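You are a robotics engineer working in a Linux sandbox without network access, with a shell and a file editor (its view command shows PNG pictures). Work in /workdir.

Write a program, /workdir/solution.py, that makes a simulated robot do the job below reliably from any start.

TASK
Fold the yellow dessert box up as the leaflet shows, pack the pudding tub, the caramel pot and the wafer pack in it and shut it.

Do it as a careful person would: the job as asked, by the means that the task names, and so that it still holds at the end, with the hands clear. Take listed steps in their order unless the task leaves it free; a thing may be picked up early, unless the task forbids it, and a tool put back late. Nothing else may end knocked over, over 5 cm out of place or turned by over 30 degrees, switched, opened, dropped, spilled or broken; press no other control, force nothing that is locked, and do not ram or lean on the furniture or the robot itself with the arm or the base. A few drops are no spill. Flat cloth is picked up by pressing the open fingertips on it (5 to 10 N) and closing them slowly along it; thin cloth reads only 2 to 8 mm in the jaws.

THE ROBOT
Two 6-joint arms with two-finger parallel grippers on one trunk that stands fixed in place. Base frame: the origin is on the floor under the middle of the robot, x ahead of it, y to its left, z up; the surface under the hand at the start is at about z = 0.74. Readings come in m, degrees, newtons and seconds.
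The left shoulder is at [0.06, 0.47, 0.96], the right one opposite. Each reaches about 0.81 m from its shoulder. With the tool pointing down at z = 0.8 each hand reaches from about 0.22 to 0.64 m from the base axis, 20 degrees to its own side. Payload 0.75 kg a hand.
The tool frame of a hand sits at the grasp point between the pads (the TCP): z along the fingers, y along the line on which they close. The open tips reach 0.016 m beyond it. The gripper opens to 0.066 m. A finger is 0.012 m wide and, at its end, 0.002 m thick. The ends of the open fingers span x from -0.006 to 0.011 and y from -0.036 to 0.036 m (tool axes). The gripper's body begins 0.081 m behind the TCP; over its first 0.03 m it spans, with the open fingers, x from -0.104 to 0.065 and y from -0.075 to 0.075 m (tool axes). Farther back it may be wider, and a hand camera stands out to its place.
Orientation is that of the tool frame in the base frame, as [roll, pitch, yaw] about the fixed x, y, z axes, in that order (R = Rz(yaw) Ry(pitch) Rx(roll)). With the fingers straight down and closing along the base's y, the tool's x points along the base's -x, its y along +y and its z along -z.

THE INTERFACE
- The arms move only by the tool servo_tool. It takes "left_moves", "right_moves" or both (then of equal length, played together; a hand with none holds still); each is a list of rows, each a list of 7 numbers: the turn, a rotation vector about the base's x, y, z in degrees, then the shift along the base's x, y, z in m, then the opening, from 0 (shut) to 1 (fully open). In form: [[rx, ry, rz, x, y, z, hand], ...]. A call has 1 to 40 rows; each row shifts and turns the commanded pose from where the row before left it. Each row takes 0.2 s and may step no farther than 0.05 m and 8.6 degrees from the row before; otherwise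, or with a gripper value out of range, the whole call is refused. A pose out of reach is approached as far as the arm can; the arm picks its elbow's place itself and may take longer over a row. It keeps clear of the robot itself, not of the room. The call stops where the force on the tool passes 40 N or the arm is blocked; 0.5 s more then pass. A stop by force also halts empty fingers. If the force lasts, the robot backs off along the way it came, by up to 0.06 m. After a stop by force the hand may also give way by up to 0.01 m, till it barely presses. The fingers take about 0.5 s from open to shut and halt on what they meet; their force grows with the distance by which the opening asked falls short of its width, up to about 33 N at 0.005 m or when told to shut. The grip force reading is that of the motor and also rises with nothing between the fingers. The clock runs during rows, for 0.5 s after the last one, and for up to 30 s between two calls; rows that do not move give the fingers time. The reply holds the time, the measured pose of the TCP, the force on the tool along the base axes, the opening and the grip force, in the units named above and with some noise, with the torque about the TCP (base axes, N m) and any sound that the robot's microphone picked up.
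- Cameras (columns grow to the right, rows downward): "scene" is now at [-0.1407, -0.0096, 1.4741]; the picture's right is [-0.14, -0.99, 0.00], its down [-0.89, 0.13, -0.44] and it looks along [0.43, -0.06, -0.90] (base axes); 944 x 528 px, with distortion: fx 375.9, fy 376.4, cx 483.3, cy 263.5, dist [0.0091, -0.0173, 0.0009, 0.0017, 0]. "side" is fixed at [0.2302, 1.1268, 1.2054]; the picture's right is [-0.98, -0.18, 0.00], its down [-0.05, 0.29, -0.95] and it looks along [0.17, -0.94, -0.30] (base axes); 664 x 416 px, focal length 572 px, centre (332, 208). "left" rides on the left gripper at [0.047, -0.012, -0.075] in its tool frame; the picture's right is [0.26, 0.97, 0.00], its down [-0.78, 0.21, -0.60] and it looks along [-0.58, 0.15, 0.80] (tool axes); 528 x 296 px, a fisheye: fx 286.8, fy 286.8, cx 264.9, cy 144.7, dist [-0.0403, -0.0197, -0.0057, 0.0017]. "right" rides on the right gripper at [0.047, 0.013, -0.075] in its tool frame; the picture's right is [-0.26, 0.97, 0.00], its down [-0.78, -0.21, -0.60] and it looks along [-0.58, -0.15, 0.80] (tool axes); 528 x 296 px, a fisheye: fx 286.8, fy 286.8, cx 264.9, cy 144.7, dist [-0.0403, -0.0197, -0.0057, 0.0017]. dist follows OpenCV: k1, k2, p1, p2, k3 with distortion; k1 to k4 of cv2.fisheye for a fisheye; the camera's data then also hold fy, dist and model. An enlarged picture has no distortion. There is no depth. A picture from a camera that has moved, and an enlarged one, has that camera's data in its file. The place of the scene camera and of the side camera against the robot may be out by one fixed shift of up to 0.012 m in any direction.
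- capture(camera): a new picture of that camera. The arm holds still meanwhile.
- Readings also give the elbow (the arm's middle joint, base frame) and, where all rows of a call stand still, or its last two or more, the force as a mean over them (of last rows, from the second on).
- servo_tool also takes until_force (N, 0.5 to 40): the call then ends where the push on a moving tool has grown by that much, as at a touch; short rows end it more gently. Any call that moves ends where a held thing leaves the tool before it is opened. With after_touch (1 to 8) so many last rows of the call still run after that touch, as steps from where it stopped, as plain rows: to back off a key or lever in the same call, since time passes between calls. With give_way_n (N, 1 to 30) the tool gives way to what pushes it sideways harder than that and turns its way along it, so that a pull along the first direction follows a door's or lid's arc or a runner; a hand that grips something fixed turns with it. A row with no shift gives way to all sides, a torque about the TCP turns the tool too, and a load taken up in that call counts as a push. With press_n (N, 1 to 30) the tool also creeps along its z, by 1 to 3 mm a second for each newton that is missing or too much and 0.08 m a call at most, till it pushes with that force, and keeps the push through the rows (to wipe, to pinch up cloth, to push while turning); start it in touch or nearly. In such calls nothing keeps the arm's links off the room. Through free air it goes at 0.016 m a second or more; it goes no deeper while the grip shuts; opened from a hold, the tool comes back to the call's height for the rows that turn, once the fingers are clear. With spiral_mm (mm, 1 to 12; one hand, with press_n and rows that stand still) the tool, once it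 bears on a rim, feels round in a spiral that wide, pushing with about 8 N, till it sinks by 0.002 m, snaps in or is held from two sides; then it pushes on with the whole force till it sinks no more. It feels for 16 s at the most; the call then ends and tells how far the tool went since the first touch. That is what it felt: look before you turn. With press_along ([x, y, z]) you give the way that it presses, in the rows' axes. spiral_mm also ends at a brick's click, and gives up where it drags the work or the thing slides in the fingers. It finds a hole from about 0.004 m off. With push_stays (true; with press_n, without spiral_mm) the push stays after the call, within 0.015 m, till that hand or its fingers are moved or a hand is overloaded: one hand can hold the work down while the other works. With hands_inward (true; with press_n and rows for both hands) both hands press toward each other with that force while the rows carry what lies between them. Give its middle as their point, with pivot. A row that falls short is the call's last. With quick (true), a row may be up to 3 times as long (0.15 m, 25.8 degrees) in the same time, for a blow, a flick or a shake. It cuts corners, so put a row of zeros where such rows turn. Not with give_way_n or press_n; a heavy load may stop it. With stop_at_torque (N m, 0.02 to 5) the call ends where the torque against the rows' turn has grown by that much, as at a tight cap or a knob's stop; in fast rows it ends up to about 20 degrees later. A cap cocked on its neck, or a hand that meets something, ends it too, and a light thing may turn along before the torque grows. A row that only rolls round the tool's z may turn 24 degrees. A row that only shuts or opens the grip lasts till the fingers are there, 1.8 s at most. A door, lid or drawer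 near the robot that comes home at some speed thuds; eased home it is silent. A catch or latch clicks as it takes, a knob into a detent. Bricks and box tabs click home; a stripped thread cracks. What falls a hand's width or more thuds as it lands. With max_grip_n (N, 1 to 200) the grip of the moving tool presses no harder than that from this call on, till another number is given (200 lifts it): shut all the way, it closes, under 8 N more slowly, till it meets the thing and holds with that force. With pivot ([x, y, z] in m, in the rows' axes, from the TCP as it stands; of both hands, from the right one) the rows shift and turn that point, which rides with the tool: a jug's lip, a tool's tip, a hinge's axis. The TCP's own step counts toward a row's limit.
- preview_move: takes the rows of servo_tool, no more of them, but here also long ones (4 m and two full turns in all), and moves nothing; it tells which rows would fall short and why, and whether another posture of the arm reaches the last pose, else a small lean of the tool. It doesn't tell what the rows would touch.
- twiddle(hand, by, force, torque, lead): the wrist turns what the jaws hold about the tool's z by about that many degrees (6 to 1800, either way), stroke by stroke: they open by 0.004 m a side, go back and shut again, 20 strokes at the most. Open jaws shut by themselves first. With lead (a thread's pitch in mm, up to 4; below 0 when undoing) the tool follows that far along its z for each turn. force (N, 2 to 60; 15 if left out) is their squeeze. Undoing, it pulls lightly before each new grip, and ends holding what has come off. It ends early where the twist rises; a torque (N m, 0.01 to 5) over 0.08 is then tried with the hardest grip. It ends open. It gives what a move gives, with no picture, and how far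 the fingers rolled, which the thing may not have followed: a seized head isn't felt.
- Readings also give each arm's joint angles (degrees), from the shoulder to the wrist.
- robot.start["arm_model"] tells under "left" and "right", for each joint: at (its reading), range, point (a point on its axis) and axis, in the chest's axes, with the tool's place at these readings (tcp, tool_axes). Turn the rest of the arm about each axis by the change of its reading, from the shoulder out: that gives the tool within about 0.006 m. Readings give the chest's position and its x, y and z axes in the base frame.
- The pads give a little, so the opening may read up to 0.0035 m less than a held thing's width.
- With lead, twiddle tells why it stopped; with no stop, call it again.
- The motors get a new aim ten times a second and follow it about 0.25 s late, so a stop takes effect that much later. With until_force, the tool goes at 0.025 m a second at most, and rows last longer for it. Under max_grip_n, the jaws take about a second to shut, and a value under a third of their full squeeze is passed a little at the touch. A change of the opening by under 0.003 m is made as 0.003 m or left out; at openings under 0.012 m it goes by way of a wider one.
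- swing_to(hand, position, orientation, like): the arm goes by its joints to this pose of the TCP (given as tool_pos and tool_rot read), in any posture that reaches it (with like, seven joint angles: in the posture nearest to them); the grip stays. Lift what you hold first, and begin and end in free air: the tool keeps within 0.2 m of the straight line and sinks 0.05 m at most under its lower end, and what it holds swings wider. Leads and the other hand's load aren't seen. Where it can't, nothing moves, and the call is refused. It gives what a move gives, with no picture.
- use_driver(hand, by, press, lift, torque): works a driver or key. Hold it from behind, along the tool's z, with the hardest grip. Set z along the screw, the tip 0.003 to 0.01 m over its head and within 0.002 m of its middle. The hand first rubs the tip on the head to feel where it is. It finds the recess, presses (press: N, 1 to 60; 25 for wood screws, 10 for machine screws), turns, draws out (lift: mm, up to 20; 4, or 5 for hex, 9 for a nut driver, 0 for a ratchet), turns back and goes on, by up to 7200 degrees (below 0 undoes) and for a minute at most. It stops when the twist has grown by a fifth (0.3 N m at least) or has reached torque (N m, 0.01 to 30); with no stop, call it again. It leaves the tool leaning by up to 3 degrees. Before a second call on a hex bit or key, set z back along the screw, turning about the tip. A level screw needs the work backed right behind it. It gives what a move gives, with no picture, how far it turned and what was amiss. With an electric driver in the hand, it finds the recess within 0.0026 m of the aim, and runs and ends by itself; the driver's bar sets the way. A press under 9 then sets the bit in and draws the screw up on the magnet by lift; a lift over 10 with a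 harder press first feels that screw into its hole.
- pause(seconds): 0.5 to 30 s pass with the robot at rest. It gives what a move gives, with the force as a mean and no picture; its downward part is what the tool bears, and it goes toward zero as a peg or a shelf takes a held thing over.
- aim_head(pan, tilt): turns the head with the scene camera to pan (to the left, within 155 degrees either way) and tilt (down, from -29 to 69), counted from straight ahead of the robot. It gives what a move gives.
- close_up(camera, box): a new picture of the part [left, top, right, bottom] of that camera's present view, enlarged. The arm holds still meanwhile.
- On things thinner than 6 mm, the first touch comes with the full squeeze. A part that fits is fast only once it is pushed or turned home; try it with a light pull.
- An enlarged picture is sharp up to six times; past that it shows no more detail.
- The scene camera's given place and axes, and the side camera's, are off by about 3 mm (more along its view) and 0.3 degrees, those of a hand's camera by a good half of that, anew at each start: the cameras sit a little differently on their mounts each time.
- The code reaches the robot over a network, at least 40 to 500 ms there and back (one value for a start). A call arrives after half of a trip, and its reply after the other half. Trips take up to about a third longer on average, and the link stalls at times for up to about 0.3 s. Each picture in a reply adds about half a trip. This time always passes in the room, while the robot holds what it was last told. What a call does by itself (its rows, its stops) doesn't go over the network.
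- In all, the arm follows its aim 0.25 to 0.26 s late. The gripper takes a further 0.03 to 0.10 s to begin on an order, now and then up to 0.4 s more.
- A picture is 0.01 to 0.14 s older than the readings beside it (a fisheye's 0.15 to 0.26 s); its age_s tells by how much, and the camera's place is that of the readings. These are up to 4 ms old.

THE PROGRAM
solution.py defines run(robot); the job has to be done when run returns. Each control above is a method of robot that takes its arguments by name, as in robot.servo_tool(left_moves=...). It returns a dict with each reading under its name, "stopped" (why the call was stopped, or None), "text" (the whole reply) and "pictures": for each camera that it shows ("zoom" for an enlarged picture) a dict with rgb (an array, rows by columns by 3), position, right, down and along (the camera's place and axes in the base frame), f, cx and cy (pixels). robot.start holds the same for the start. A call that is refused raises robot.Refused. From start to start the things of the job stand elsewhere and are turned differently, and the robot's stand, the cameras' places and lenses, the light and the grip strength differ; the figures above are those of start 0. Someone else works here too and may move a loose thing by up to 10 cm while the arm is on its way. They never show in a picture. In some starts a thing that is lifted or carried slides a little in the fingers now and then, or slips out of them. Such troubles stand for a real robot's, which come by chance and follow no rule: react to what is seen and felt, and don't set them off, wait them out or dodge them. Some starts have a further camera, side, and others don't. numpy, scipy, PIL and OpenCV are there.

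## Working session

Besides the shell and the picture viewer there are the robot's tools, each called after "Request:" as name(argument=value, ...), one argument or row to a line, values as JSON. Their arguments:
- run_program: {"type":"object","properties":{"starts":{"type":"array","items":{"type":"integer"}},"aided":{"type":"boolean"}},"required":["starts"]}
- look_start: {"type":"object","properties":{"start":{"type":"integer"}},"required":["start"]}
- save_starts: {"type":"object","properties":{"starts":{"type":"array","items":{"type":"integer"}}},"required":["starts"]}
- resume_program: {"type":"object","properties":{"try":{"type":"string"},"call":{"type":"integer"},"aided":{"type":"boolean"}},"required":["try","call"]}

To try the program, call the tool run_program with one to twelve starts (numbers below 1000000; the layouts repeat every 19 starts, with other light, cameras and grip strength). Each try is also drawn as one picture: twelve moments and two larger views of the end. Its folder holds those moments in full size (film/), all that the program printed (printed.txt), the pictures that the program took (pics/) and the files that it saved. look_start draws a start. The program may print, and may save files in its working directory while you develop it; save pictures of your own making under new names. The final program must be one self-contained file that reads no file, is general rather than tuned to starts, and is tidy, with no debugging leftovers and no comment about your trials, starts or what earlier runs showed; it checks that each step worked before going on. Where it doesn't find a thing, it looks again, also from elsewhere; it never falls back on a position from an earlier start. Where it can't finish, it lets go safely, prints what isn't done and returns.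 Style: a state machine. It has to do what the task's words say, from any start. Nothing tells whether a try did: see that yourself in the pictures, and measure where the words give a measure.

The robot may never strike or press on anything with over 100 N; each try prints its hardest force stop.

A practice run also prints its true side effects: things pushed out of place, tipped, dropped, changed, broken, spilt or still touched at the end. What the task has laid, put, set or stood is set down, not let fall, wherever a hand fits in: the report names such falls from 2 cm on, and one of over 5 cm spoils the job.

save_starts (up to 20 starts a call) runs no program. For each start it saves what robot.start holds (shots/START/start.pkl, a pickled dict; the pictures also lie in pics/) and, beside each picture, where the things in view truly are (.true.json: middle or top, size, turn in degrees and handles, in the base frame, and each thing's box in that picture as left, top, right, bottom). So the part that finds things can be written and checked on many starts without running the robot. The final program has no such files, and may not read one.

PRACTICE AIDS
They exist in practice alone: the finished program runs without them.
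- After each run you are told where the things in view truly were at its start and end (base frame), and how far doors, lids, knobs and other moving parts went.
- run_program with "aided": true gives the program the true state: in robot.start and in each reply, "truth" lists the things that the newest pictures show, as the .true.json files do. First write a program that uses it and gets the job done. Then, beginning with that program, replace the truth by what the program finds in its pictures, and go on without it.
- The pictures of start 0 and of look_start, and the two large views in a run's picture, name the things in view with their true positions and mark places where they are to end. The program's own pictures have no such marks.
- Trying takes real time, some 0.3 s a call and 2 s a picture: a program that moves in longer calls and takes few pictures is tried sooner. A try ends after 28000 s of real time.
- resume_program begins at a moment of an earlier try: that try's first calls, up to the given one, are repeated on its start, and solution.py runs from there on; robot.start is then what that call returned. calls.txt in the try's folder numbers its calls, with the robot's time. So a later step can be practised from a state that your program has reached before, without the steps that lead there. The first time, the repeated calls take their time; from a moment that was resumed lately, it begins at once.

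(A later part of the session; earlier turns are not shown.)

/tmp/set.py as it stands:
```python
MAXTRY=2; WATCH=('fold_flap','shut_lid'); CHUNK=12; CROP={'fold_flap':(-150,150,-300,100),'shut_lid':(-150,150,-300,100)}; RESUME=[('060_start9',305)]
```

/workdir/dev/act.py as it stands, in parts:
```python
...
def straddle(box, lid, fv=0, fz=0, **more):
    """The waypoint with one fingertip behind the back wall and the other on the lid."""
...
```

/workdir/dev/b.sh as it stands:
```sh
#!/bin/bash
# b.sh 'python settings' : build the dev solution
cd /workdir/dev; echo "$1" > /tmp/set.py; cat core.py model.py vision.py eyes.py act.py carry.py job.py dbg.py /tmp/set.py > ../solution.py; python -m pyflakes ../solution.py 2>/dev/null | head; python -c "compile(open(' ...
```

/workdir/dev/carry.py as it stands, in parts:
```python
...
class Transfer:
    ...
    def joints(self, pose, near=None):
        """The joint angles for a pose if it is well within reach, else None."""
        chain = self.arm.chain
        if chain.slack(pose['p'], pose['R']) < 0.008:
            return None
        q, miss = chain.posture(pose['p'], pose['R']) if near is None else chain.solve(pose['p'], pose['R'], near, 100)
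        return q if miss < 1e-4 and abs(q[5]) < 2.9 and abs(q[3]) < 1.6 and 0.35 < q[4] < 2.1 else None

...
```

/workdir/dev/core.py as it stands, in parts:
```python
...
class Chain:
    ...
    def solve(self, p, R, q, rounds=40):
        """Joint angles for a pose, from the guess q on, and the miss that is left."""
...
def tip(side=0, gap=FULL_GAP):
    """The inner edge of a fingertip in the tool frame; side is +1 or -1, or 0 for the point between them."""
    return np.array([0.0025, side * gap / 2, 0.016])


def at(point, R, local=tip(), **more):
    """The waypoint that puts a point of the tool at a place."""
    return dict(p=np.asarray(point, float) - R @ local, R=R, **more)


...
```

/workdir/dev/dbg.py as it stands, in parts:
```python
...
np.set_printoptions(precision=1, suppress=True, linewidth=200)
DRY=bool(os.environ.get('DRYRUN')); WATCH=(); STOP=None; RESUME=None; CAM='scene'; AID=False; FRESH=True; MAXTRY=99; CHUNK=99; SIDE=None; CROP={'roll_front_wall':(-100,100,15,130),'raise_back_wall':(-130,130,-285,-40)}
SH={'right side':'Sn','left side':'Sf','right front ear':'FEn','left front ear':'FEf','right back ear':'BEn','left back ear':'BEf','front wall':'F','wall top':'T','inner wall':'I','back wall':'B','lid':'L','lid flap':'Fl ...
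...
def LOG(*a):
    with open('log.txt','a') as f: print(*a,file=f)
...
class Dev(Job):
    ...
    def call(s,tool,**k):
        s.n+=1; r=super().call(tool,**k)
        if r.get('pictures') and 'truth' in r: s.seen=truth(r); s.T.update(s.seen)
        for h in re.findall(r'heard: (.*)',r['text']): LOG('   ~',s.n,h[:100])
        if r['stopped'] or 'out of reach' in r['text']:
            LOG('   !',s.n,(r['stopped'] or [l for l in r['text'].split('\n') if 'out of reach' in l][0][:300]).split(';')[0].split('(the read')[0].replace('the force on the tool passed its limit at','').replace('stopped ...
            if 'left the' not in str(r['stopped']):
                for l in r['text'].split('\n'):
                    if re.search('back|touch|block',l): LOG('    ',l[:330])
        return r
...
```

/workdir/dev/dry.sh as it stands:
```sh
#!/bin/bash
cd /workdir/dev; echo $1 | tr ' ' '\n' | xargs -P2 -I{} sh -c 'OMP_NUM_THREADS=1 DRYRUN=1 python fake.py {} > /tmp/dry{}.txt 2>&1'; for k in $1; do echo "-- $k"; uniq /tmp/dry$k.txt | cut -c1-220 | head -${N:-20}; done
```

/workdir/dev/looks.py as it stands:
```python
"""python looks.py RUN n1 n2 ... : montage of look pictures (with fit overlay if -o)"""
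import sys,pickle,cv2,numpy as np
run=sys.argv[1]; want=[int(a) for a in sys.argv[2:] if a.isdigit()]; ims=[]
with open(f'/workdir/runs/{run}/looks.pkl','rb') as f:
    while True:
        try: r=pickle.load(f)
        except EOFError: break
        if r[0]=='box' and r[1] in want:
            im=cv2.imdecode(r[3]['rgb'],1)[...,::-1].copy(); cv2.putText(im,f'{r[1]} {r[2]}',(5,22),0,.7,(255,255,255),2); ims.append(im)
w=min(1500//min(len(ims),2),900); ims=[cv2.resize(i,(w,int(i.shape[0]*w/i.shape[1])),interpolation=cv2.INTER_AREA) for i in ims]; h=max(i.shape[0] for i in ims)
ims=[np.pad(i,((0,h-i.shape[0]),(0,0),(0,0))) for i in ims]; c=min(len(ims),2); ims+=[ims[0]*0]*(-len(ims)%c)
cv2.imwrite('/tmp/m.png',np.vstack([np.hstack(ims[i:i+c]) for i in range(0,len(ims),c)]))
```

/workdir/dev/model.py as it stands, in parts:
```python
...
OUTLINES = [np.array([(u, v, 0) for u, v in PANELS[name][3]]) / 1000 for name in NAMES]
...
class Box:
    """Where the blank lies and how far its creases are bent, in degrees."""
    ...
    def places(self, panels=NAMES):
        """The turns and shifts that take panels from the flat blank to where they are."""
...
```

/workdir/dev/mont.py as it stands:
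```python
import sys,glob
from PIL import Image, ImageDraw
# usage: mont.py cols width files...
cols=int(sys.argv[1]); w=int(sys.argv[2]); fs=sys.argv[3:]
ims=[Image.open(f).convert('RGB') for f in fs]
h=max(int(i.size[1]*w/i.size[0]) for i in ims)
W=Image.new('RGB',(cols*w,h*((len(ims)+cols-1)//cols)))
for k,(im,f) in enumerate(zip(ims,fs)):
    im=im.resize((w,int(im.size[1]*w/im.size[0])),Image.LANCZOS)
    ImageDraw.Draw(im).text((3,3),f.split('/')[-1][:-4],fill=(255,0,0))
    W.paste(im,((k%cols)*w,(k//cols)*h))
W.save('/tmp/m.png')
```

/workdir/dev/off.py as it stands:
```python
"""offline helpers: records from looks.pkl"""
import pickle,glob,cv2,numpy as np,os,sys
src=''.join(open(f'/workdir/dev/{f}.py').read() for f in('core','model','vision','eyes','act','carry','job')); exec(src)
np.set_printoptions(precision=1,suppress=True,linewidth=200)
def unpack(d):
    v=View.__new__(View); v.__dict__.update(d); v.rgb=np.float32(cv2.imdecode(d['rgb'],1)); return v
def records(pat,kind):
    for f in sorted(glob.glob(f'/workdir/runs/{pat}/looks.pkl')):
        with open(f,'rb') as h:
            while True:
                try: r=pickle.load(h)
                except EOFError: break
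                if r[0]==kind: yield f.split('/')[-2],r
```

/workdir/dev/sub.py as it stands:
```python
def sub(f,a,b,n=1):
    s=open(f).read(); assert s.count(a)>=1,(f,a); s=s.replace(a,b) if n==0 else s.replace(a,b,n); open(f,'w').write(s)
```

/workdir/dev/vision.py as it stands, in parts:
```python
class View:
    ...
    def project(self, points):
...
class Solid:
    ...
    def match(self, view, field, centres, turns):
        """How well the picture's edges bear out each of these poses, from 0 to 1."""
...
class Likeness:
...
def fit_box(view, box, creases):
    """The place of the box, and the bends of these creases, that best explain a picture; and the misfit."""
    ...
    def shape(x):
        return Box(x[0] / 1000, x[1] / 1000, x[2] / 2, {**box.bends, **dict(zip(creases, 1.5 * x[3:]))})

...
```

```bash
cd /workdir/runs; sed 's/  */ /g' 061_start9/log.txt | cut -c1-200; ls 061_start9/pics | tr '\n' ' '
```

```text
[305] fold_wings 0.400 -0.059 0.1 B=38 L=15/18 Fl=3 Wn=86 Wf=94
 .312 l@[ 0 59 53] e[-1 4 2] F[ 0 2 21] g60.3 box 0.399 -0.059 -1 B37
 .315 l@[ 0 59 53] e[-1 5 2] F[ 0 1 21] g60.2 r@[ 0 -186 141] e[ 1 1 -2] F[0 0 1] g1.8 box 0.399 -0.059 -1 L16 Fl4 Wn86 Wf94
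 .317 l@[ 0 59 53] e[-1 5 2] F[ 0 1 22] g60.2 r@[ 0 -192 133] e[ 0 -10 -6] F[-10 -2 0] g2.3 box 0.399 -0.061 -1 L15 Fl38 Wn86 Wf94
 .319 l@[ 0 59 53] e[-1 5 1] F[ 1 0 21] g60.2 r@[ 0 -198 121] e[ 9 -12 3] F[-10 -3 2] g2.0 box 0.401 -0.062 1 L13 Fl69 Wn86 Wf94
 .321 l@[ 0 59 53] e[-1 7 1] F[-2 3 20] g60.0 r@[ 0 -205 91] e[ 12 -10 11] F[ -9 -12 5] g1.9 box 0.402 -0.061 2 L23 Fl114 Wn86 Wf94
 .323 l@[ 0 59 53] e[-1 5 1] F[-2 2 20] g60.0 r@[ 0 -206 88] e[ 4 -4 2] F[ -8 -12 4] g1.8 box 0.400 -0.058 0 L30 Fl109 Wn86 Wf94
 .325 l@[ 0 59 53] e[-1 4 2] F[-2 1 19] g60.1 r@[ 0 -201 113] e[-11 14 -6] F[ 9 8 -1] g54.7 box 0.399 -0.056 -1 L19 Fl67 Wn86 Wf94
 .327 l@[ 0 59 53] e[-1 4 2] F[-2 1 21] g60.1 r@[ 0 -188 160] e[-2 0 -1] F[-1 -1 -4] g60.7 box 0.399 -0.056 -1 L18 Fl61 Wf94
 .329 l@[ 0 85 90] e[-1 2 -3] F[ 8 -8 -5] g60.2 r@[ 0 -176 203] e[-1 1 0] F[-2 -1 -5] g60.7 box 0.398 -0.055 1 L18 Fl61 Wf94
[330] fold_flap 0.400 -0.052 -3.5 d[0.6 2.9] B=22/12 L=14/18 Fl=46/61 Wn=82/86 Wf=96
> fold the flap 1
 .335 l@[ 0 59 53] e[0 7 0] F[-4 1 20] g60.1 box 0.398 -0.054 1 B11
 .338 l@[ 0 59 53] e[1 8 0] F[-2 1 18] g60.4 r@[ 0 -214 105] e[-1 0 -4] F[3 0 1] g2.3 box 0.399 -0.052 0 L20 Fl46 Wn86 Wf94
 .340 l@[ 0 59 53] e[ 3 10 -2] F[-1 1 20] g60.3 r@[ 0 -209 100] e[ 7 -11 3] F[-10 -8 2] g2.2 box 0.403 -0.057 2 L17 Fl86 Wn86 Wf94
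 .342 l@[ 0 59 53] e[ 3 9 -1] F[ 0 0 18] g60.6 r@[ 0 -206 90] e[ 7 -7 8] F[-10 -12 4] g2.2 box 0.404 -0.056 2 L25 Fl112 Wn86 Wf94
 .344 l@[ 0 59 53] e[ 3 9 -1] F[-1 0 18] g60.6 r@[ 0 -205 87] e[ 1 -2 1] F[-4 -8 3] g1.9 box 0.402 -0.052 0 L28 Fl115 Wn86 Wf94
 .346 l@[ 0 59 53] e[ 3 9 -1] F[-1 0 18] g60.5 r@[ 0 -201 113] e[-10 15 -7] F[10 8 -2] g54.9 box 0.401 -0.050 -1 L19 Fl70 Wn86 Wf94
 .348 l@[ 0 59 53] e[ 3 9 -1] F[-1 0 20] g60.4 r@[ 0 -188 160] e[0 1 0] F[ 0 -1 -4] g60.9 box 0.401 -0.050 -1 L18 Fl65 Wn86
 .350 l@[ 0 85 90] e[ 1 3 -2] F[ 9 -9 -4] g60.2 r@[ 0 -176 203] e[-1 -1 -2] F[-2 -1 -4] g60.9 box 0.399 -0.048 1 L18 Fl65 Wn86
[351] fold_flap 0.401 -0.048 0.5 B=14 L=16 Fl=65 Wn=84 Wf=95
[359] bring_tray_near 0.392 -0.006 0.0 B=10 L=17 Fl=62/65 Wn=85 Wf=94
 hand: waf(0.472,0.265) s0.91 d[-1.1 -0.2] moved[0.4 0. ]
[378] pack 0.394 -0.005 0.0 B=9 L=18 Fl=62/65 Wn=84 Wf=94
 waf(0.440,-0.013) s0.90 d[ 0.2 -0.1] car(0.553,0.211) s0.87 d[-1.9 -0.2] pud(0.289,0.205) s0.80 d[-1.5 -0.7]
 hand: car(0.553,0.211) s0.80 d[-1.9 -0.2] moved[0. 0.]
[394] pack 0.394 -0.005 0.0 B=9 L=18 Fl=62/65 Wn=84 Wf=94
 waf(0.439,-0.013) s0.77 d[-0.2 -0.1] car(0.395,-0.027) s0.82 d[-1.3 0.4] pud(0.289,0.205) s0.80 d[-1.5 -0.7]
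 hand: pud(0.289,0.206) s0.78 d[-1.5 -0.3] moved[0. 0.4]
[415] pack 0.394 -0.005 0.2 B=9 L=16 Fl=64 Wn=85 Wf=94
 waf(0.439,-0.013) s0.77 d[-0. -0.1] car(0.395,-0.027) s0.64 d[-1.3 -0. ] pud(0.344,-0.006) s0.81 d[-0.9 -0.4]
 .423 l@[ 0 59 53] e[-1 0 1] F[-1 -2 15] g59.5 box 0.392 -0.005 0 B9
 .426 l@[ 0 59 53] e[-2 0 2] F[ 2 -2 16] g59.5 r@[ 0 -244 28] e[ 2 -6 -4] F[-8 -6 5] g65.5 box 0.391 -0.004 0 L22 Fl65
 .428 l@[ 0 59 53] e[-2 0 2] F[ 1 -3 16] g59.5 r@[ 0 -161 112] e[-1 1 -1] F[-3 -4 -2] g65.8 box 0.391 -0.004 0 L28 Fl65
 .430 l@[ 0 59 53] e[-2 0 2] F[ 1 -2 16] g59.5 r@[ 0 -56 99] e[0 7 3] F[-7 -8 3] g65.8 box 0.391 -0.004 0 B85 L36 Fl65
 .432 l@[ 0 59 53] e[-2 0 2] F[ 1 -2 16] g59.5 r@[ 0 -70 66] e[0 2 0] F[1 0 3] g65.9 box 0.391 -0.004 0 B86 L34
 .434 l@[ 0 59 53] e[-2 0 2] F[ 0 -3 16] g59.5 r@[ 0 -50 55] e[3 1 1] F[-4 -5 5] g66.0 box 0.391 -0.004 0 B91 L44 Fl65
 .436 l@[ 0 99 78] e[2 0 0] F[ 7 -6 -5] g59.7 r@[ 0 -50 55] e[3 0 0] F[-4 -5 5] g66.0 box 0.391 -0.003 0 B91 L44 Fl65
[437] shut_lid 0.393 -0.002 0.2 B=91 L=45 Fl=65
 .442 l@[ 0 42 131] e[3 1 2] F[1 0 4] g49.7 r@[ 1 -53 55] e[ 1 0 -1] F[ 7 3 -3] g66.0 box 0.391 -0.001 0 B91 L44 Fl65
 .444 l@[ 0 49 113] e[1 0 1] F[-2 1 4] g49.8 r@[ 0 -50 55] e[-3 2 -1] F[ 5 2 -6] g66.0 box 0.390 -0.001 0 B91 L51 Fl80
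 .448 l@[ 0 49 100] e[ 1 -1 2] F[2 2 6] g49.6 r@[ 0 -48 54] e[-1 -1 -1] F[-2 -4 -4] g66.0 box 0.390 -0.001 0 B85 L62 Fl91
 .451 l@[ 0 47 91] e[-2 -1 -2] F[-1 5 4] g49.7 r@[ 0 -47 53] e[ 0 -2 0] F[-2 -5 -5] g66.0 box 0.391 -0.001 0 B83 L64 Fl106
 .455 l@[ 0 43 81] e[ 1 -1 1] F[-5 9 3] g49.7 r@[ 0 -46 52] e[1 0 5] F[-2 -6 -1] g66.0 box 0.391 0.000 0 B86 L59 Fl122
 .459 l@[ 0 46 67] e[-2 2 -3] F[-2 4 1] g49.7 r@[ 0 -44 50] e[ 0 1 -1] F[ 1 -5 1] g66.0 box 0.390 0.000 0 B87 L70 Fl125
 .463 l@[ 0 48 56] e[2 0 2] F[-1 4 2] g49.7 r@[ 0 -42 48] e[ 2 0 -2] F[ -7 -12 7] g66.0 box 0.390 -0.002 0 B88 L77 Fl128
 .467 l@[ 0 48 56] e[-4 0 -3] F[-1 6 0] g49.7 r@[ 0 -41 46] e[-2 -1 0] F[ -4 -11 10] g66.0 box 0.386 -0.003 -1 B88 L78 Fl126
 .469 l@[ 0 73 60] e[ 0 -1 0] F[ 7 -7 -4] g49.7 r@[ 0 -40 45] e[-3 -3 -7] F[-4 -5 5] g65.8 box 0.385 -0.004 0 B87 L88 Fl90
 .471 l@[ 0 73 60] e[ 0 0 -1] F[ 6 -6 -4] g49.7 r@[ 0 -38 41] e[ 1 -6 -4] F[ -9 -10 10] g65.8 box 0.389 -0.004 0 B91 L92 Fl88
 .473 l@[ 0 73 90] e[ 1 1 -1] F[ 0 -1 -4] g49.7 r@[ 0 -38 41] e[ 1 -6 -4] F[ -8 -10 9] g65.8 box 0.389 -0.004 0 B91 L92 Fl88
 .476 l@[ 0 48 51] e[-2 1 -2] F[ 2 -5 14] g49.1 r@[ 0 -38 41] e[ 1 -5 -4] F[-6 -7 8] g66.0 box 0.389 -0.003 0 B90 L93 Fl88
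 .478 l@[ 0 48 51] e[-2 1 -3] F[ 2 -5 16] g49.3 r@[ 0 -55 82] e[ 2 -1 -4] F[ 8 8 -4] g65.9 box 0.389 -0.002 0 B90 L93 Fl88
 .481 l@[ 0 67 92] e[ 2 1 -2] F[ 7 -8 -4] g49.7 box 0.389 -0.001 0 L94 Fl86
[482] shut_lid 0.390 -0.004 0.2 d[-0.1 -2.5] B=90 L=93 Fl=61/86
END done 483 448
353_zoom.json 353_zoom.png 359_zoom.json 359_zoom.png 362_zoom.json 362_zoom.png 364_zoom.json 364_zoom.png 366_zoom.json 366_zoom.png 369_zoom.json 369_zoom.png 371_zoom.json 371_zoom.png 373_zoom.json 373_zoom.png 375_zoom.json 375_zoom.png 377_zoom.json 377_zoom.png 379_zoom.json 379_zoom.png 383_zoom.json 383_zoom.png 386_zoom.json 386_zoom.png 388_zoom.json 388_zoom.png 390_zoom.json 390_zoom.png 392_zoom.json 392_zoom.png 394_zoom.json 394_zoom.png 397_zoom.json 397_zoom.png 399_zoom.json 399_zoom.png 401_zoom.json 401_zoom.png 409_zoom.json 409_zoom.png 410_zoom.json 410_zoom.png 412_left.json 412_left.png 429_zoom.json 429_zoom.png 430_zoom.json 430_zoom.png 432_left.json 432_left.png 445_zoom.json 445_zoom.png 446_zoom.json 446_zoom.png 449_left.json 449_left.png 467_zoom.json 467_zoom.png 468_zoom.json 468_zoom.png 474_zoom.json 474_zoom.png 477_zoom.json 477_zoom.png 480_zoom.json 480_zoom.png 482_zoom.json 482_zoom.png 484_zoom.json 484_zoom.png 486_zoom.json 486_zoom.png 488_zoom.json 488_zoom.png 490_zoom.json 490_zoom.png 494_zoom.json 494_zoom.png 496_zoom.json 496_zoom.png 500_zoom.json 500_zoom.png 503_zoom.json 503_zoom.png 507_zoom.json 507_zoom.png 511_zoom.json 511_zoom.png 515_zoom.json 515_zoom.png 519_zoom.json 519_zoom.png 521_zoom.json 521_zoom.png 524_zoom.json 524_zoom.png 526_zoom.json 526_zoom.png 529_zoom.json 529_zoom.png 531_zoom.json 531_zoom.png 534_zoom.json 534_zoom.png 536_zoom.json 536_zoom.png 
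```

```bash
cd /workdir/runs/061_start9/pics; python ../../../dev/mont.py 4 460 369_zoom.png 371_zoom.png 373_zoom.png 484_zoom.png 488_zoom.png 503_zoom.png 515_zoom.png 536_zoom.png
```

```text
(no output)
```

View /tmp/m.png

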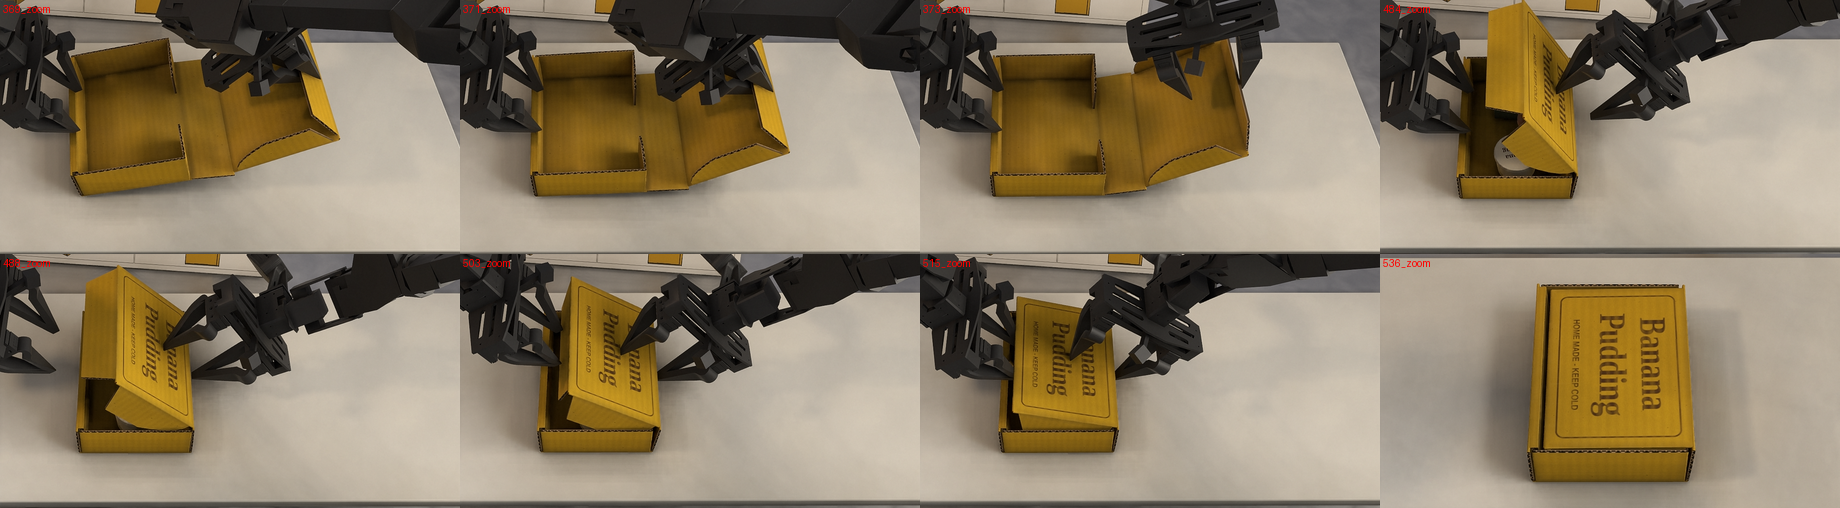

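```bash
cd /workdir/dev; ./b.sh "MAXTRY=2; RESUME=[('060_start9',381)]"; TRACE=shut_lid PH=45 ./dry.sh 9 >/dev/null; grep ' r \[' /tmp/dry9.txt | awk 'NR%3==0' | cut -c1-120 | head -32; grep -E '^ *(38[1-9]|39[0-9]|40[0-8])\b' ../runs/060_start9/calls.txt | tr '\n' ';'; echo;  grep -E '^ *(42[0-9]|43[0-8])\b' ../runs/060_start5/calls.txt | tr '\n' ';'
```

```text
387 r [  5. -10. 124.   7.  67.  75.] slack 253 ph 15 [ -70. -420.  189.]
387 r [  6.  -4. 120.  18.  65.  45.] slack 240 ph 15 [ -48. -381.  184.]
387 r [  7.   1. 117.  29.  64.  15.] slack 227 ph 15 [ -23. -343.  181.]
387 r [  8.   7. 113.  40.  63. -14.] slack 214 ph 15 [   2. -308.  180.]
389 r [ 10.  12. 116.  44.  55. -19.] slack 229 ph 15 [   2. -293.  133.]
389 r [ 12.  16. 117.  47.  50. -23.] slack 235 ph 15 [   2. -283.  103.]
389 r [ 14.  20. 118.  51.  46. -25.] slack 237 ph 15 [   2. -267.   78.]
389 r [ 18.  23. 116.  53.  44. -24.] slack 232 ph 15 [   2. -240.   67.]
389 r [ 20.  20. 115.  52.  45. -20.] slack 226 ph 15 [   3. -225.   89.]
389 r [ 22.  19. 113.  51.  46. -15.] slack 218 ph 15 [   2. -205.  107.]
389 r [ 25.  19. 111.  51.  46. -12.] slack 209 ph 15 [   2. -182.  121.]
389 r [ 28.  19. 108.  51.  46.  -9.] slack 199 ph 16 [   3. -157.  129.]
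389 r [ 31.  21. 105.  52.  45.  -6.] slack 189 ph 16 [   3. -132.  132.]
389 r [ 35.  24. 102.  55.  43.  -5.] slack 177 ph 16 [  3. -97. 125.]
389 r [38. 29. 98. 58. 40. -6.] slack 166 ph 17 [  3. -67. 110.]
389 r [ 37.  30. 101.  64.  40. -13.] slack 174 ph 17 [  3. -73.  98.]
389 r [ 35.  31. 102.  70.  40. -21.] slack 182 ph 16 [  3. -78.  85.]
390 r [ 35.  33. 103.  76.  41. -27.] slack 186 ph 16 [  3. -80.  76.]
390 r [ 35.  35. 103.  82.  42. -33.] slack 187 ph 17 [  3. -73.  71.]
390 r [ 35.  37. 103.  88.  44. -38.] slack 187 ph 17 [  2. -66.  66.]
398 r [ 35.  37. 103.  89.  44. -39.] slack 186 ph 17 [  2. -63.  64.]
401 r [ 35.  37. 103.  87.  43. -38.] slack 184 ph 17 [  2. -62.  64.]
401 r [ 36.  37. 102.  84.  41. -33.] slack 181 ph 17 [  3. -61.  64.]
404 r [ 36.  36. 101.  81.  40. -30.] slack 178 ph 17 [  2. -60.  64.]
407 r [ 37.  36. 100.  76.  39. -26.] slack 174 ph 18 [  2. -59.  63.]
410 r [ 38.  36.  99.  71.  38. -21.] slack 170 ph 18 [  3. -57.  63.]
410 r [ 39.  36.  97.  65.  37. -14.] slack 164 ph 18 [  2. -55.  62.]
413 r [40. 36. 96. 59. 37. -7.] slack 158 ph 18 [  3. -54.  62.]
413 r [41. 36. 94. 53. 37. -1.] slack 152 ph 19 [  2. -52.  61.]
416 r [42. 36. 92. 46. 37.  6.] slack 145 ph 20 [  3. -50.  60.]
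417 r [42. 36. 91. 42. 38. 10.] slack 140 ph 20 [  3. -49.  59.]
417 r [43. 37. 90. 40. 38. 12.] slack 138 ph 20 [  3. -49.  59.]
381 881.4 s servo_tool;382 881.5 s close_up;383 881.9 s close_up;384 885.2 s servo_tool;385 886.2 s servo_tool;386 888.4 s servo_tool;387 891.8 s servo_tool;388 899.7 s servo_tool;389 901.3 s servo_tool;390 903.9 s servo_tool;391 905.5 s servo_tool;392 908.3 s servo_tool;393 908.4 s close_up;394 911.3 s servo_tool;395 912.3 s servo_tool;396 913.3 s servo_tool;397 914.3 s servo_tool;398 915.9 s servo_tool;399 917.9 s servo_tool;400 918.9 s servo_tool;401 919.9 s servo_tool;402 921.7 s servo_tool;403 922.7 s servo_tool;404 923.6 s servo_tool;405 925.5 s servo_tool;406 926.6 s servo_tool;407 927.4 s swing_to;408 928.2 s swing_to;
420 1010.6 s servo_tool;421 1010.9 s close_up;422 1011.4 s close_up;423 1015.1 s servo_tool;424 1016.2 s servo_tool;425 1018.6 s servo_tool;426 1022.2 s servo_tool;427 1030.1 s servo_tool;428 1031.0 s servo_tool;429 1033.8 s servo_tool;430 1035.6 s servo_tool;431 1038.6 s servo_tool;432 1038.8 s close_up;433 1041.9 s servo_tool;434 1043.0 s servo_tool;435 1044.3 s servo_tool;436 1045.2 s swing_to;437 1046.2 s swing_to;438 1048.1 s servo_tool;
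```

```bash
cd /workdir/dev; python - <<'E'
import pickle,cv2,numpy as np,subprocess
ims=[]
for run,n in (('060_start1',418),('060_start5',431),('060_start18',436),('060_start9',392)):
    subprocess.run(['python','looks.py',run,str(n)]); im=cv2.imread('/tmp/m.png'); ims.append(cv2.resize(im,(460,int(im.shape[0]*460/im.shape[1])),interpolation=cv2.INTER_AREA))
h=max(i.shape[0] for i in ims); cv2.imwrite('/tmp/m.png',np.hstack([np.pad(i,((0,h-i.shape[0]),(0,0),(0,0))) for i in ims]))
E
```

```text
(no output)
```

View /tmp/m.png

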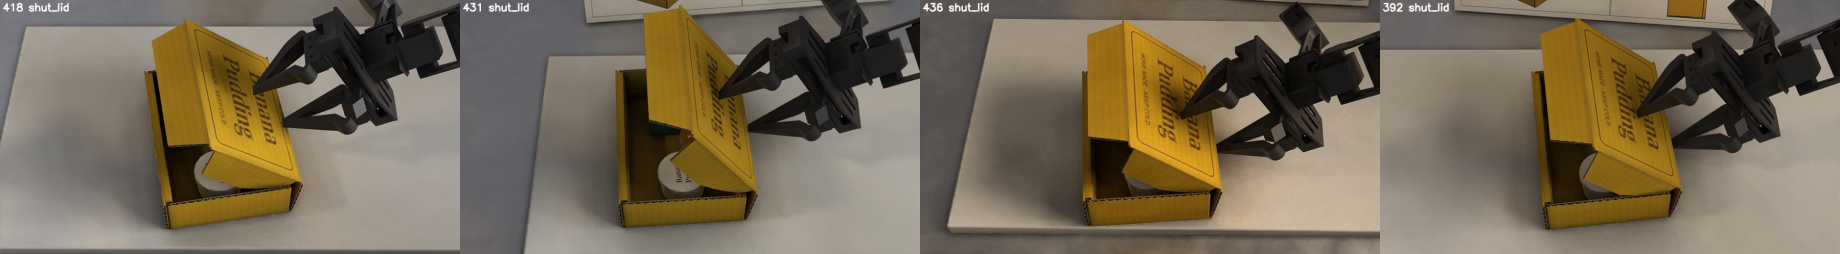

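```bash
cd /workdir/dev; cat > an33.py <<'E'
from off import *
ims=[]
for pat,n in (('060_start1',418),('060_start5',431),('060_start9',392),('061_start9',437)):
    for run,r in records(pat,'box'):
        if r[1]!=n: continue
        v=unpack(r[3]); b=Box(**r[4]); w=straddle(b,48); im=np.uint8(v.rgb)[...,::-1].copy()
        for s in(-1,1):
            for d in (0,0.02,0.04): cv2.circle(im,tuple(int(x) for x in v.project(w['p']+w['R']@(tip(s)-d*Z))),3,(0,0,255),-1)
        for P in (b.at(-94,-66.6,0),b.at(-94,66.6,0),b.at(-94,66.6,50),b.at(94,66.6,50)): cv2.circle(im,tuple(int(x) for x in v.project(P)),3,(255,0,0),-1)
        ims.append(cv2.resize(im,(700,int(im.shape[0]*700/im.shape[1]))))
h=max(i.shape[0] for i in ims); ims=[np.pad(i,((0,h-i.shape[0]),(0,0),(0,0))) for i in ims]; cv2.imwrite('/tmp/m.png',np.vstack([np.hstack(ims[:2]),np.hstack(ims[2:])]))
E
python an33.py
```

```text
(no output)
```

View /tmp/m.png

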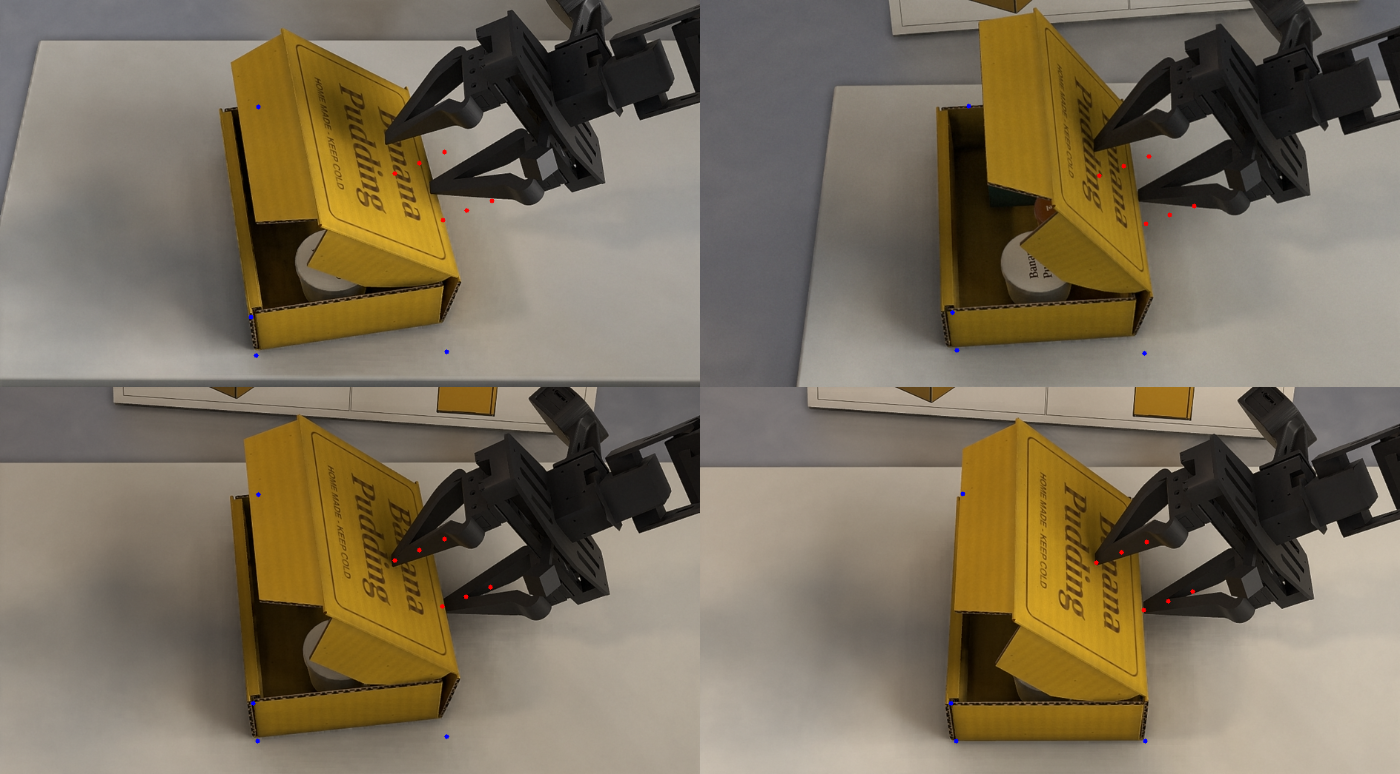

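```bash
cd /workdir/dev && python - <<'E'
from sub import sub
sub('dbg.py','''        for h in re.findall(r'heard''','''        if s.state in CALLS and tool=='servo_tool':
            for a in s.left,s.right:
                if a.name+'_moves' in k:
                    q=s.joints(a)-a.offset; qt=a.nominal.solve(*a.told,q)[0]
                    LOG(f'     c{s.n}',a.name[0],len(k[a.name+'_moves']),np.degrees(q).round().astype(int),'told-q',np.degrees(qt-q),'F',np.round(r[a.name+'_contact_force']).astype(int),[l[:200] for l in r['text'].split('\\n') if not re.match(r'(left_|right_|time|chest|head)',l)][:3])
        for h in re.findall(r'heard''')
sub('dbg.py',"CHUNK=99;","CHUNK=99; CALLS=();")
E
./b.sh "MAXTRY=1; CALLS=('fold_flap',); STOP='bring_tray_near'; RESUME=[('060_start9',305)]" && N=30 PH=45 ./dry.sh "9"
```

```text
-- 9
The box is folded, packed and shut.
done 317 {}
```

Request:
resume_program(
  try="060_start9",
  call=305,
  aided=true,
)

```text
start 9: the program ran to its end; ended at 768 s after 17 calls; force stops 1, the hardest at 43 N; side effects: none; picture: runs/062_start9/film.png
truly, at the start (base frame, m): yellow dessert box middle [0.4, -0.078, 0.757], turned 180.0 degrees; pudding tub middle [0.28, 0.188, 0.772], turned 103.0 degrees; yellow dessert box inside top [0.4, -0.08, 0.759], turned 180.0 degrees; caramel pot middle [0.554, 0.21, 0.772], turned -40.0 degrees; wafer pack middle [0.472, 0.264, 0.772], turned -11.0 degrees; yellow dessert box inner wall middle [0.4, 0.067, 0.757], turned to 0.0 degrees (shut 90.0, open 0.0); yellow dessert box wall top middle [0.4, 0.04, 0.757], turned to -0.0 degrees (shut 90.0, open 0.0); yellow dessert box right side middle [0.284, -0.078, 0.757], turned to 0.0 degrees (shut 90.0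, open 0.0); yellow dessert box front wall middle [0.4, 0.012, 0.757], turned to -0.0 degrees (shut 90.0, open 0.0); yellow dessert box right front ear middle [0.284, 0.014, 0.757], turned to -0.0 degrees (shut 90.0, open 0.0); yellow dessert box right back ear middle [0.285, -0.169, 0.757], turned to 0.0 degrees (shut 90.0, open 0.0); white prep board middle [0.4, -0.08, 0.748], turned -90.0 degrees; yellow dessert box left front ear middle [0.516, 0.014, 0.757], turned to -0.0 degrees (shut 90.0, open 0.0); yellow dessert box back wall middle [0.4, -0.169, 0.757], turned to -0.0 degrees (shut 90.0, open 0.0); yellow dessert box right lid wing middle [0.295, -0.257, 0.757], turned to 0.0 degrees (shut 90.0, open 0.0); yellow dessert box lid middle [0.4, -0.255, 0.757], turned to 0.0 degrees (shut 90.0, open 0.0)
truly, at the end (base frame, m): yellow dessert box middle [0.4, 0.062, 0.757], turned 180.0 degrees; pudding tub middle [0.289, 0.206, 0.772], turned 103.0 degrees; yellow dessert box inside top [0.4, 0.061, 0.759], turned 180.0 degrees; caramel pot middle [0.554, 0.211, 0.772], turned -40.0 degrees; wafer pack middle [0.472, 0.265, 0.772], turned -11.0 degrees; yellow dessert box lid flap middle [0.4, -0.148, 0.86], turned to 48.9 degrees (shut 90.0, open 0.0); yellow dessert box wall top middle [0.4, 0.126, 0.806], turned to 86.2 degrees (shut 90.0, open 0.0); yellow dessert box right front ear middle [0.338, 0.126, 0.782], turned to 89.6 degrees (shut 90.0, open 0.0); yellow dessert box front wall middle [0.4, 0.129, 0.782], turned to 89.4 degrees (shut 90.0, open 0.0); yellow dessert box inner wall middle [0.4, 0.122, 0.782], turned to 92.9 degrees (shut 90.0, open 0.0); yellow dessert box right lid wing middle [0.312, -0.091, 0.818], turned to 85.8 degrees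 (shut 90.0, open 0.0); yellow dessert box lid middle [0.4, -0.1, 0.802], turned to 31.6 degrees (shut 90.0, open 0.0); yellow dessert box left lid wing middle [0.486, -0.091, 0.818], turned to 94.0 degrees (shut 90.0, open 0.0); yellow dessert box right side middle [0.308, 0.062, 0.782], turned to 89.1 degrees (shut 90.0, open 0.0); white prep board middle [0.4, -0.079, 0.748], turned -90.0 degrees
truly, parts that move: yellow dessert box inner wall turns from 90 (shut) to 0 (open) degrees: 0 at the start, 0 to 92.9 on the way, 92.9 at the end; yellow dessert box wall top turns from 90 (shut) to 0 (open) degrees: -0 at the start, -0 to 86.2 on the way, 86.2 at the end; yellow dessert box right side turns from 90 (shut) to 0 (open) degrees: 0 at the start, 0 to 89.1 on the way, 89.1 at the end; yellow dessert box front wall turns from 90 (shut) to 0 (open) degrees: -0 at the start, -0 to 89.6 on the way, 89.4 at the end; yellow dessert box right front ear turns from 90 (shut) to 0 (open) degrees: -0 at the start, -0 to 89.6 on the way, 89.6 at the end; yellow dessert box right back ear turns from 90 (shut) to 0 (open) degrees: 0 at the start, 0 to 91.7 on the way, 91.3 at the end; yellow dessert box left front ear turns from 90 (shut) to 0 (open) degrees: -0 at the start, -0 to 89.6 on the way, 89.6 at the end; yellow dessert box back wall turns from 90 (shut) to 0 (open) degrees: -0 at the start, -0 to 36.7 on the way, 7.2 at the end
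fold_flap: stopped in row 6 (right hand): the force on the tool passed its limit at 43 N 
The box is folded, packed and shut.
done 322 {}
```

```bash
cd /workdir/runs; sed 's/  */ /g' $(ls -d [0-9]* | tail -1)/log.txt | cut -c1-420
```

```text
[305] fold_wings 0.400 -0.059 0.1 B=38 L=15/18 Fl=3 Wn=86 Wf=94
 c307 l 12 [ 48 37 84 36 37 104] told-q [-0.3 -0.6 -0.3 0.3 -0.6 -0.9] F [-7 6 3] ["left joints allow a turn about the tool's z of: [280.0, -70.0]"]
 c308 l 2 [ 47 37 85 36 37 104] told-q [-0.2 -0.6 0.3 0.4 -0.6 -0.6] F [ 2 -1 4] ["left joints allow a turn about the tool's z of: [280.0, -70.0]"]
 c309 l 2 [ 47 38 85 37 36 103] told-q [ 0.1 -0.6 0.2 0.2 -0.2 0.1] F [0 0 2] ["left joints allow a turn about the tool's z of: [280.0, -70.0]"]
 c310 l 2 [ 47 38 85 36 37 105] told-q [ 0.2 -1. -0.3 0.8 -0.4 -0.7] F [0 2 1] ["left joints allow a turn about the tool's z of: [280.0, -70.0]"]
 c311 l 9 [ 47 39 86 35 36 102] told-q [-0.2 1.9 1.5 -1.4 -0.4 -1.2] F [-1 3 23] ["left joints allow a turn about the tool's z of: [270.0, -70.0]"]
 c312 r 14 [ 12 6 111 40 63 -7] told-q [ 0.1 -0.4 -0.2 -0. 0.2 -0.3] F [-1 0 3] ["right joints allow a turn about the tool's z of: [180.0, -160.0]"]
 c313 r 10 [ 16 11 113 43 56 -9] told-q [ 0. -0.6 -0. 0.1 0.2 -0.4] F [1 0 3] ["right joints allow a turn about the tool's z of: [180.0, -160.0]"]
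 c314 r 36 [ 46 43 77 -37 103 52] told-q [ 0.7 -0.2 -0.8 0. 0.1 0.5] F [ -8 -11 8] ["right joints allow a turn about the tool's z of: [120.0, -220.0]"]
 c315 r 4 [ 46 45 74 -36 106 53] told-q [ 1.6 0.6 -0.3 1.9 -1.1 0.7] F [ -4 -14 19] ["right joints allow a turn about the tool's z of: [120.0, -220.0]"]
 c316 r 19 [ 45 42 75 -36 107 51] told-q [ -5.6 -22.8 11.8 23.6 -22.7 -9.8] F [ -9 -10 5] ["right joints allow a turn about the tool's z of: [120.0, -220.0]", 'stops so far: 1, the hardest at 43 N', 'stopped in row 6 (right hand): the force on the tool passed its limit at 43 N (the readings are from after the stop); the commanded pose is now the measured one']
 ! 316 row 6 (right hand): 43 N l@[ 0 59 53] e[-2 4 3] F[-2 3 2] g60.3 r@[ 0 -188 160] e[ 13 -28 -41] F[ -9 -10 5] g42.8
 c319 l 6 [ 46 32 90 32 39 102] told-q [-0.2 -1.9 -0.4 0.4 0.1 0.4] F [ 7 -9 -4] ["left joints allow a turn about the tool's z of: [270.0, -70.0]", "right joints allow a turn about the tool's z of: [120.0, -220.0]", 'stops so far: 1, the hardest at 43 N']
 c319 r 6 [ 47 46 63 -36 116 48] told-q [ 0.1 -0.7 -0.7 -0.1 0.1 -0.2] F [-10 -11 0] ["left joints allow a turn about the tool's z of: [270.0, -70.0]", "right joints allow a turn about the tool's z of: [120.0, -220.0]", 'stops so far: 1, the hardest at 43 N']
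 c320 l 15 [ 6 -15 128 -4 66 91] told-q [-0.3 -0.1 -0.2 -0. 0.1 -0.4] F [ 1 -1 3] ["left joints allow a turn about the tool's z of: [260.0, -80.0]", "right joints allow a turn about the tool's z of: [80.0, -270.0]", 'stops so far: 1, the hardest at 43 N']
 c320 r 15 [ 4 -13 126 1 70 94] told-q [ 0.2 -0.1 -0.2 -0. 0.1 0.3] F [2 0 4] ["left joints allow a turn about the tool's z of: [260.0, -80.0]", "right joints allow a turn about the tool's z of: [80.0, -270.0]", 'stops so far: 1, the hardest at 43 N']
[320] fold_flap 0.402 0.063 0.5 B=6 L=33 Fl=47 Wn=84 Wf=95
END done 322 53
```

```bash
cd /workdir/dev; cat an31.py; cat > ov.py <<'E'
"""python ov.py RUN:n ... : look pictures with the fit (red) and the truth (blue)"""
from off import *
ims=[]
def draw(im,v,b,c):
    for o,(R,t) in zip(OUTLINES,b.places()): cv2.polylines(im,[np.int32(v.project(o@R.T+t)*8)],True,c,1,cv2.LINE_AA,3)
for a in sys.argv[1:]:
    pat,n=a.split(':')
    for run,r in records(pat,'box'):
        if r[1]!=int(n): continue
        v=unpack(r[3]); im=np.uint8(v.rgb)[...,::-1].copy(); b,m=fit_box(v,Box(**r[4]),r[5]); im2=im.copy(); draw(im2,v,b,(0,0,255))
        print(a,m*100,{str(k):(round(Box(**r[4]).bends[k]),round(b.bends[k]),r[6] and np.round(r[6]['bends'][k])) for k in r[5]})
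        ims+=[cv2.resize(i,(470,int(i.shape[0]*470/i.shape[1])),interpolation=cv2.INTER_AREA) for i in(im,im2)]
h=max(i.shape[0] for i in ims); ims=[np.pad(i,((0,h-i.shape[0]),(0,0),(0,0))) for i in ims]; c=min(len(ims),4); ims+=[ims[0]*0]*(-len(ims)%c)
cv2.imwrite('/tmp/m.png',np.vstack([np.hstack(ims[i:i+c]) for i in range(0,len(ims),c)]))
E
python ov.py 060_start1:325 061_start9:330 060_start3:217 060_start13:267
```

```text
from off import *
import time
exec(open('dbg.py').read().split('\n')[5]); exec(open('dbg.py').read().split('\n')[6]); NP={v:k for k,v in PN.items()}
for run,r in records(sys.argv[1],'box'):
    _,n,state,pv,guess,loose,tb,bias,seen=r
    if not tb or 'lid' not in loose or tb['bends']['lid']<3: continue
    v=unpack(pv); g=Box(**guess); t=time.time(); b,mis=fit_box(v,g,loose); L=Likeness(v)
    T=Box(tb['x']+bias[0]/1000,tb['y']+bias[1]/1000,b.yaw,{k:(x if x==x else b.bends[k]) for k,x in tb['bends'].items()})
    T2=b.bent({k:T.bends[k] for k in loose})
    print(run[:3],n,f'{time.time()-t:.1f}s',np.array([b.x-T.x,b.y-T.y])*1000,*[f'{NP[k]}{b.bends[k]:.0f}/{T.bends[k]:.0f}' for k in loose],'score',*[round(L.score(x,1.2)-L.score(b,1.2)) for x in(T,T2)],mis.round(3).tolist())
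060_start1:325 [0.6 1.2] {'back': (24, 23, np.float64(12.0)), 'lid': (16, 11, np.float64(21.0)), 'flap': (66, 0, np.float64(-1.0)), "('wing', -1)": (94, 92, np.float64(94.0)), "('wing', 1)": (94, 95, np.float64(94.0))}
061_start9:330 [1.5 2.1] {'back': (24, 22, np.float64(12.0)), 'lid': (16, 14, np.float64(18.0)), 'flap': (66, 46, np.float64(61.0)), "('wing', -1)": (86, 82, np.float64(86.0)), "('wing', 1)": (94, 96, np.float64(94.0))}
060_start3:217 [0.5 0.3] {"('side', -1)": (90, 80, np.float64(81.0)), "('side', 1)": (90, 83, np.float64(nan)), "('front ear', 1)": (90, 58, np.float64(nan)), "('front ear', -1)": (90, 106, np.float64(nan)), "('back ear', 1)": (75, 74, np.float64(75.0)), "('back ear', -1)": (75, 75, np.float64(76.0)), 'front': (90, 50, np.float64(nan)), 'rim': (80, 65, np.float64(51.0)), 'inner': (100, 55, np.float64(nan))}
060_start13:267 [0.6 0.4] {"('side', -1)": (90, 81, np.float64(83.0)), "('side', 1)": (90, 84, np.float64(nan)), "('front ear', 1)": (90, 91, np.float64(nan)), "('front ear', -1)": (90, 110, np.float64(nan)), "('back ear', 1)": (78, 78, np.float64(77.0)), "('back ear', -1)": (80, 80, np.float64(80.0)), 'front': (90, 49, np.float64(nan)), 'rim': (80, 87, np.float64(51.0)), 'inner': (100, 29, np.float64(nan))}
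```

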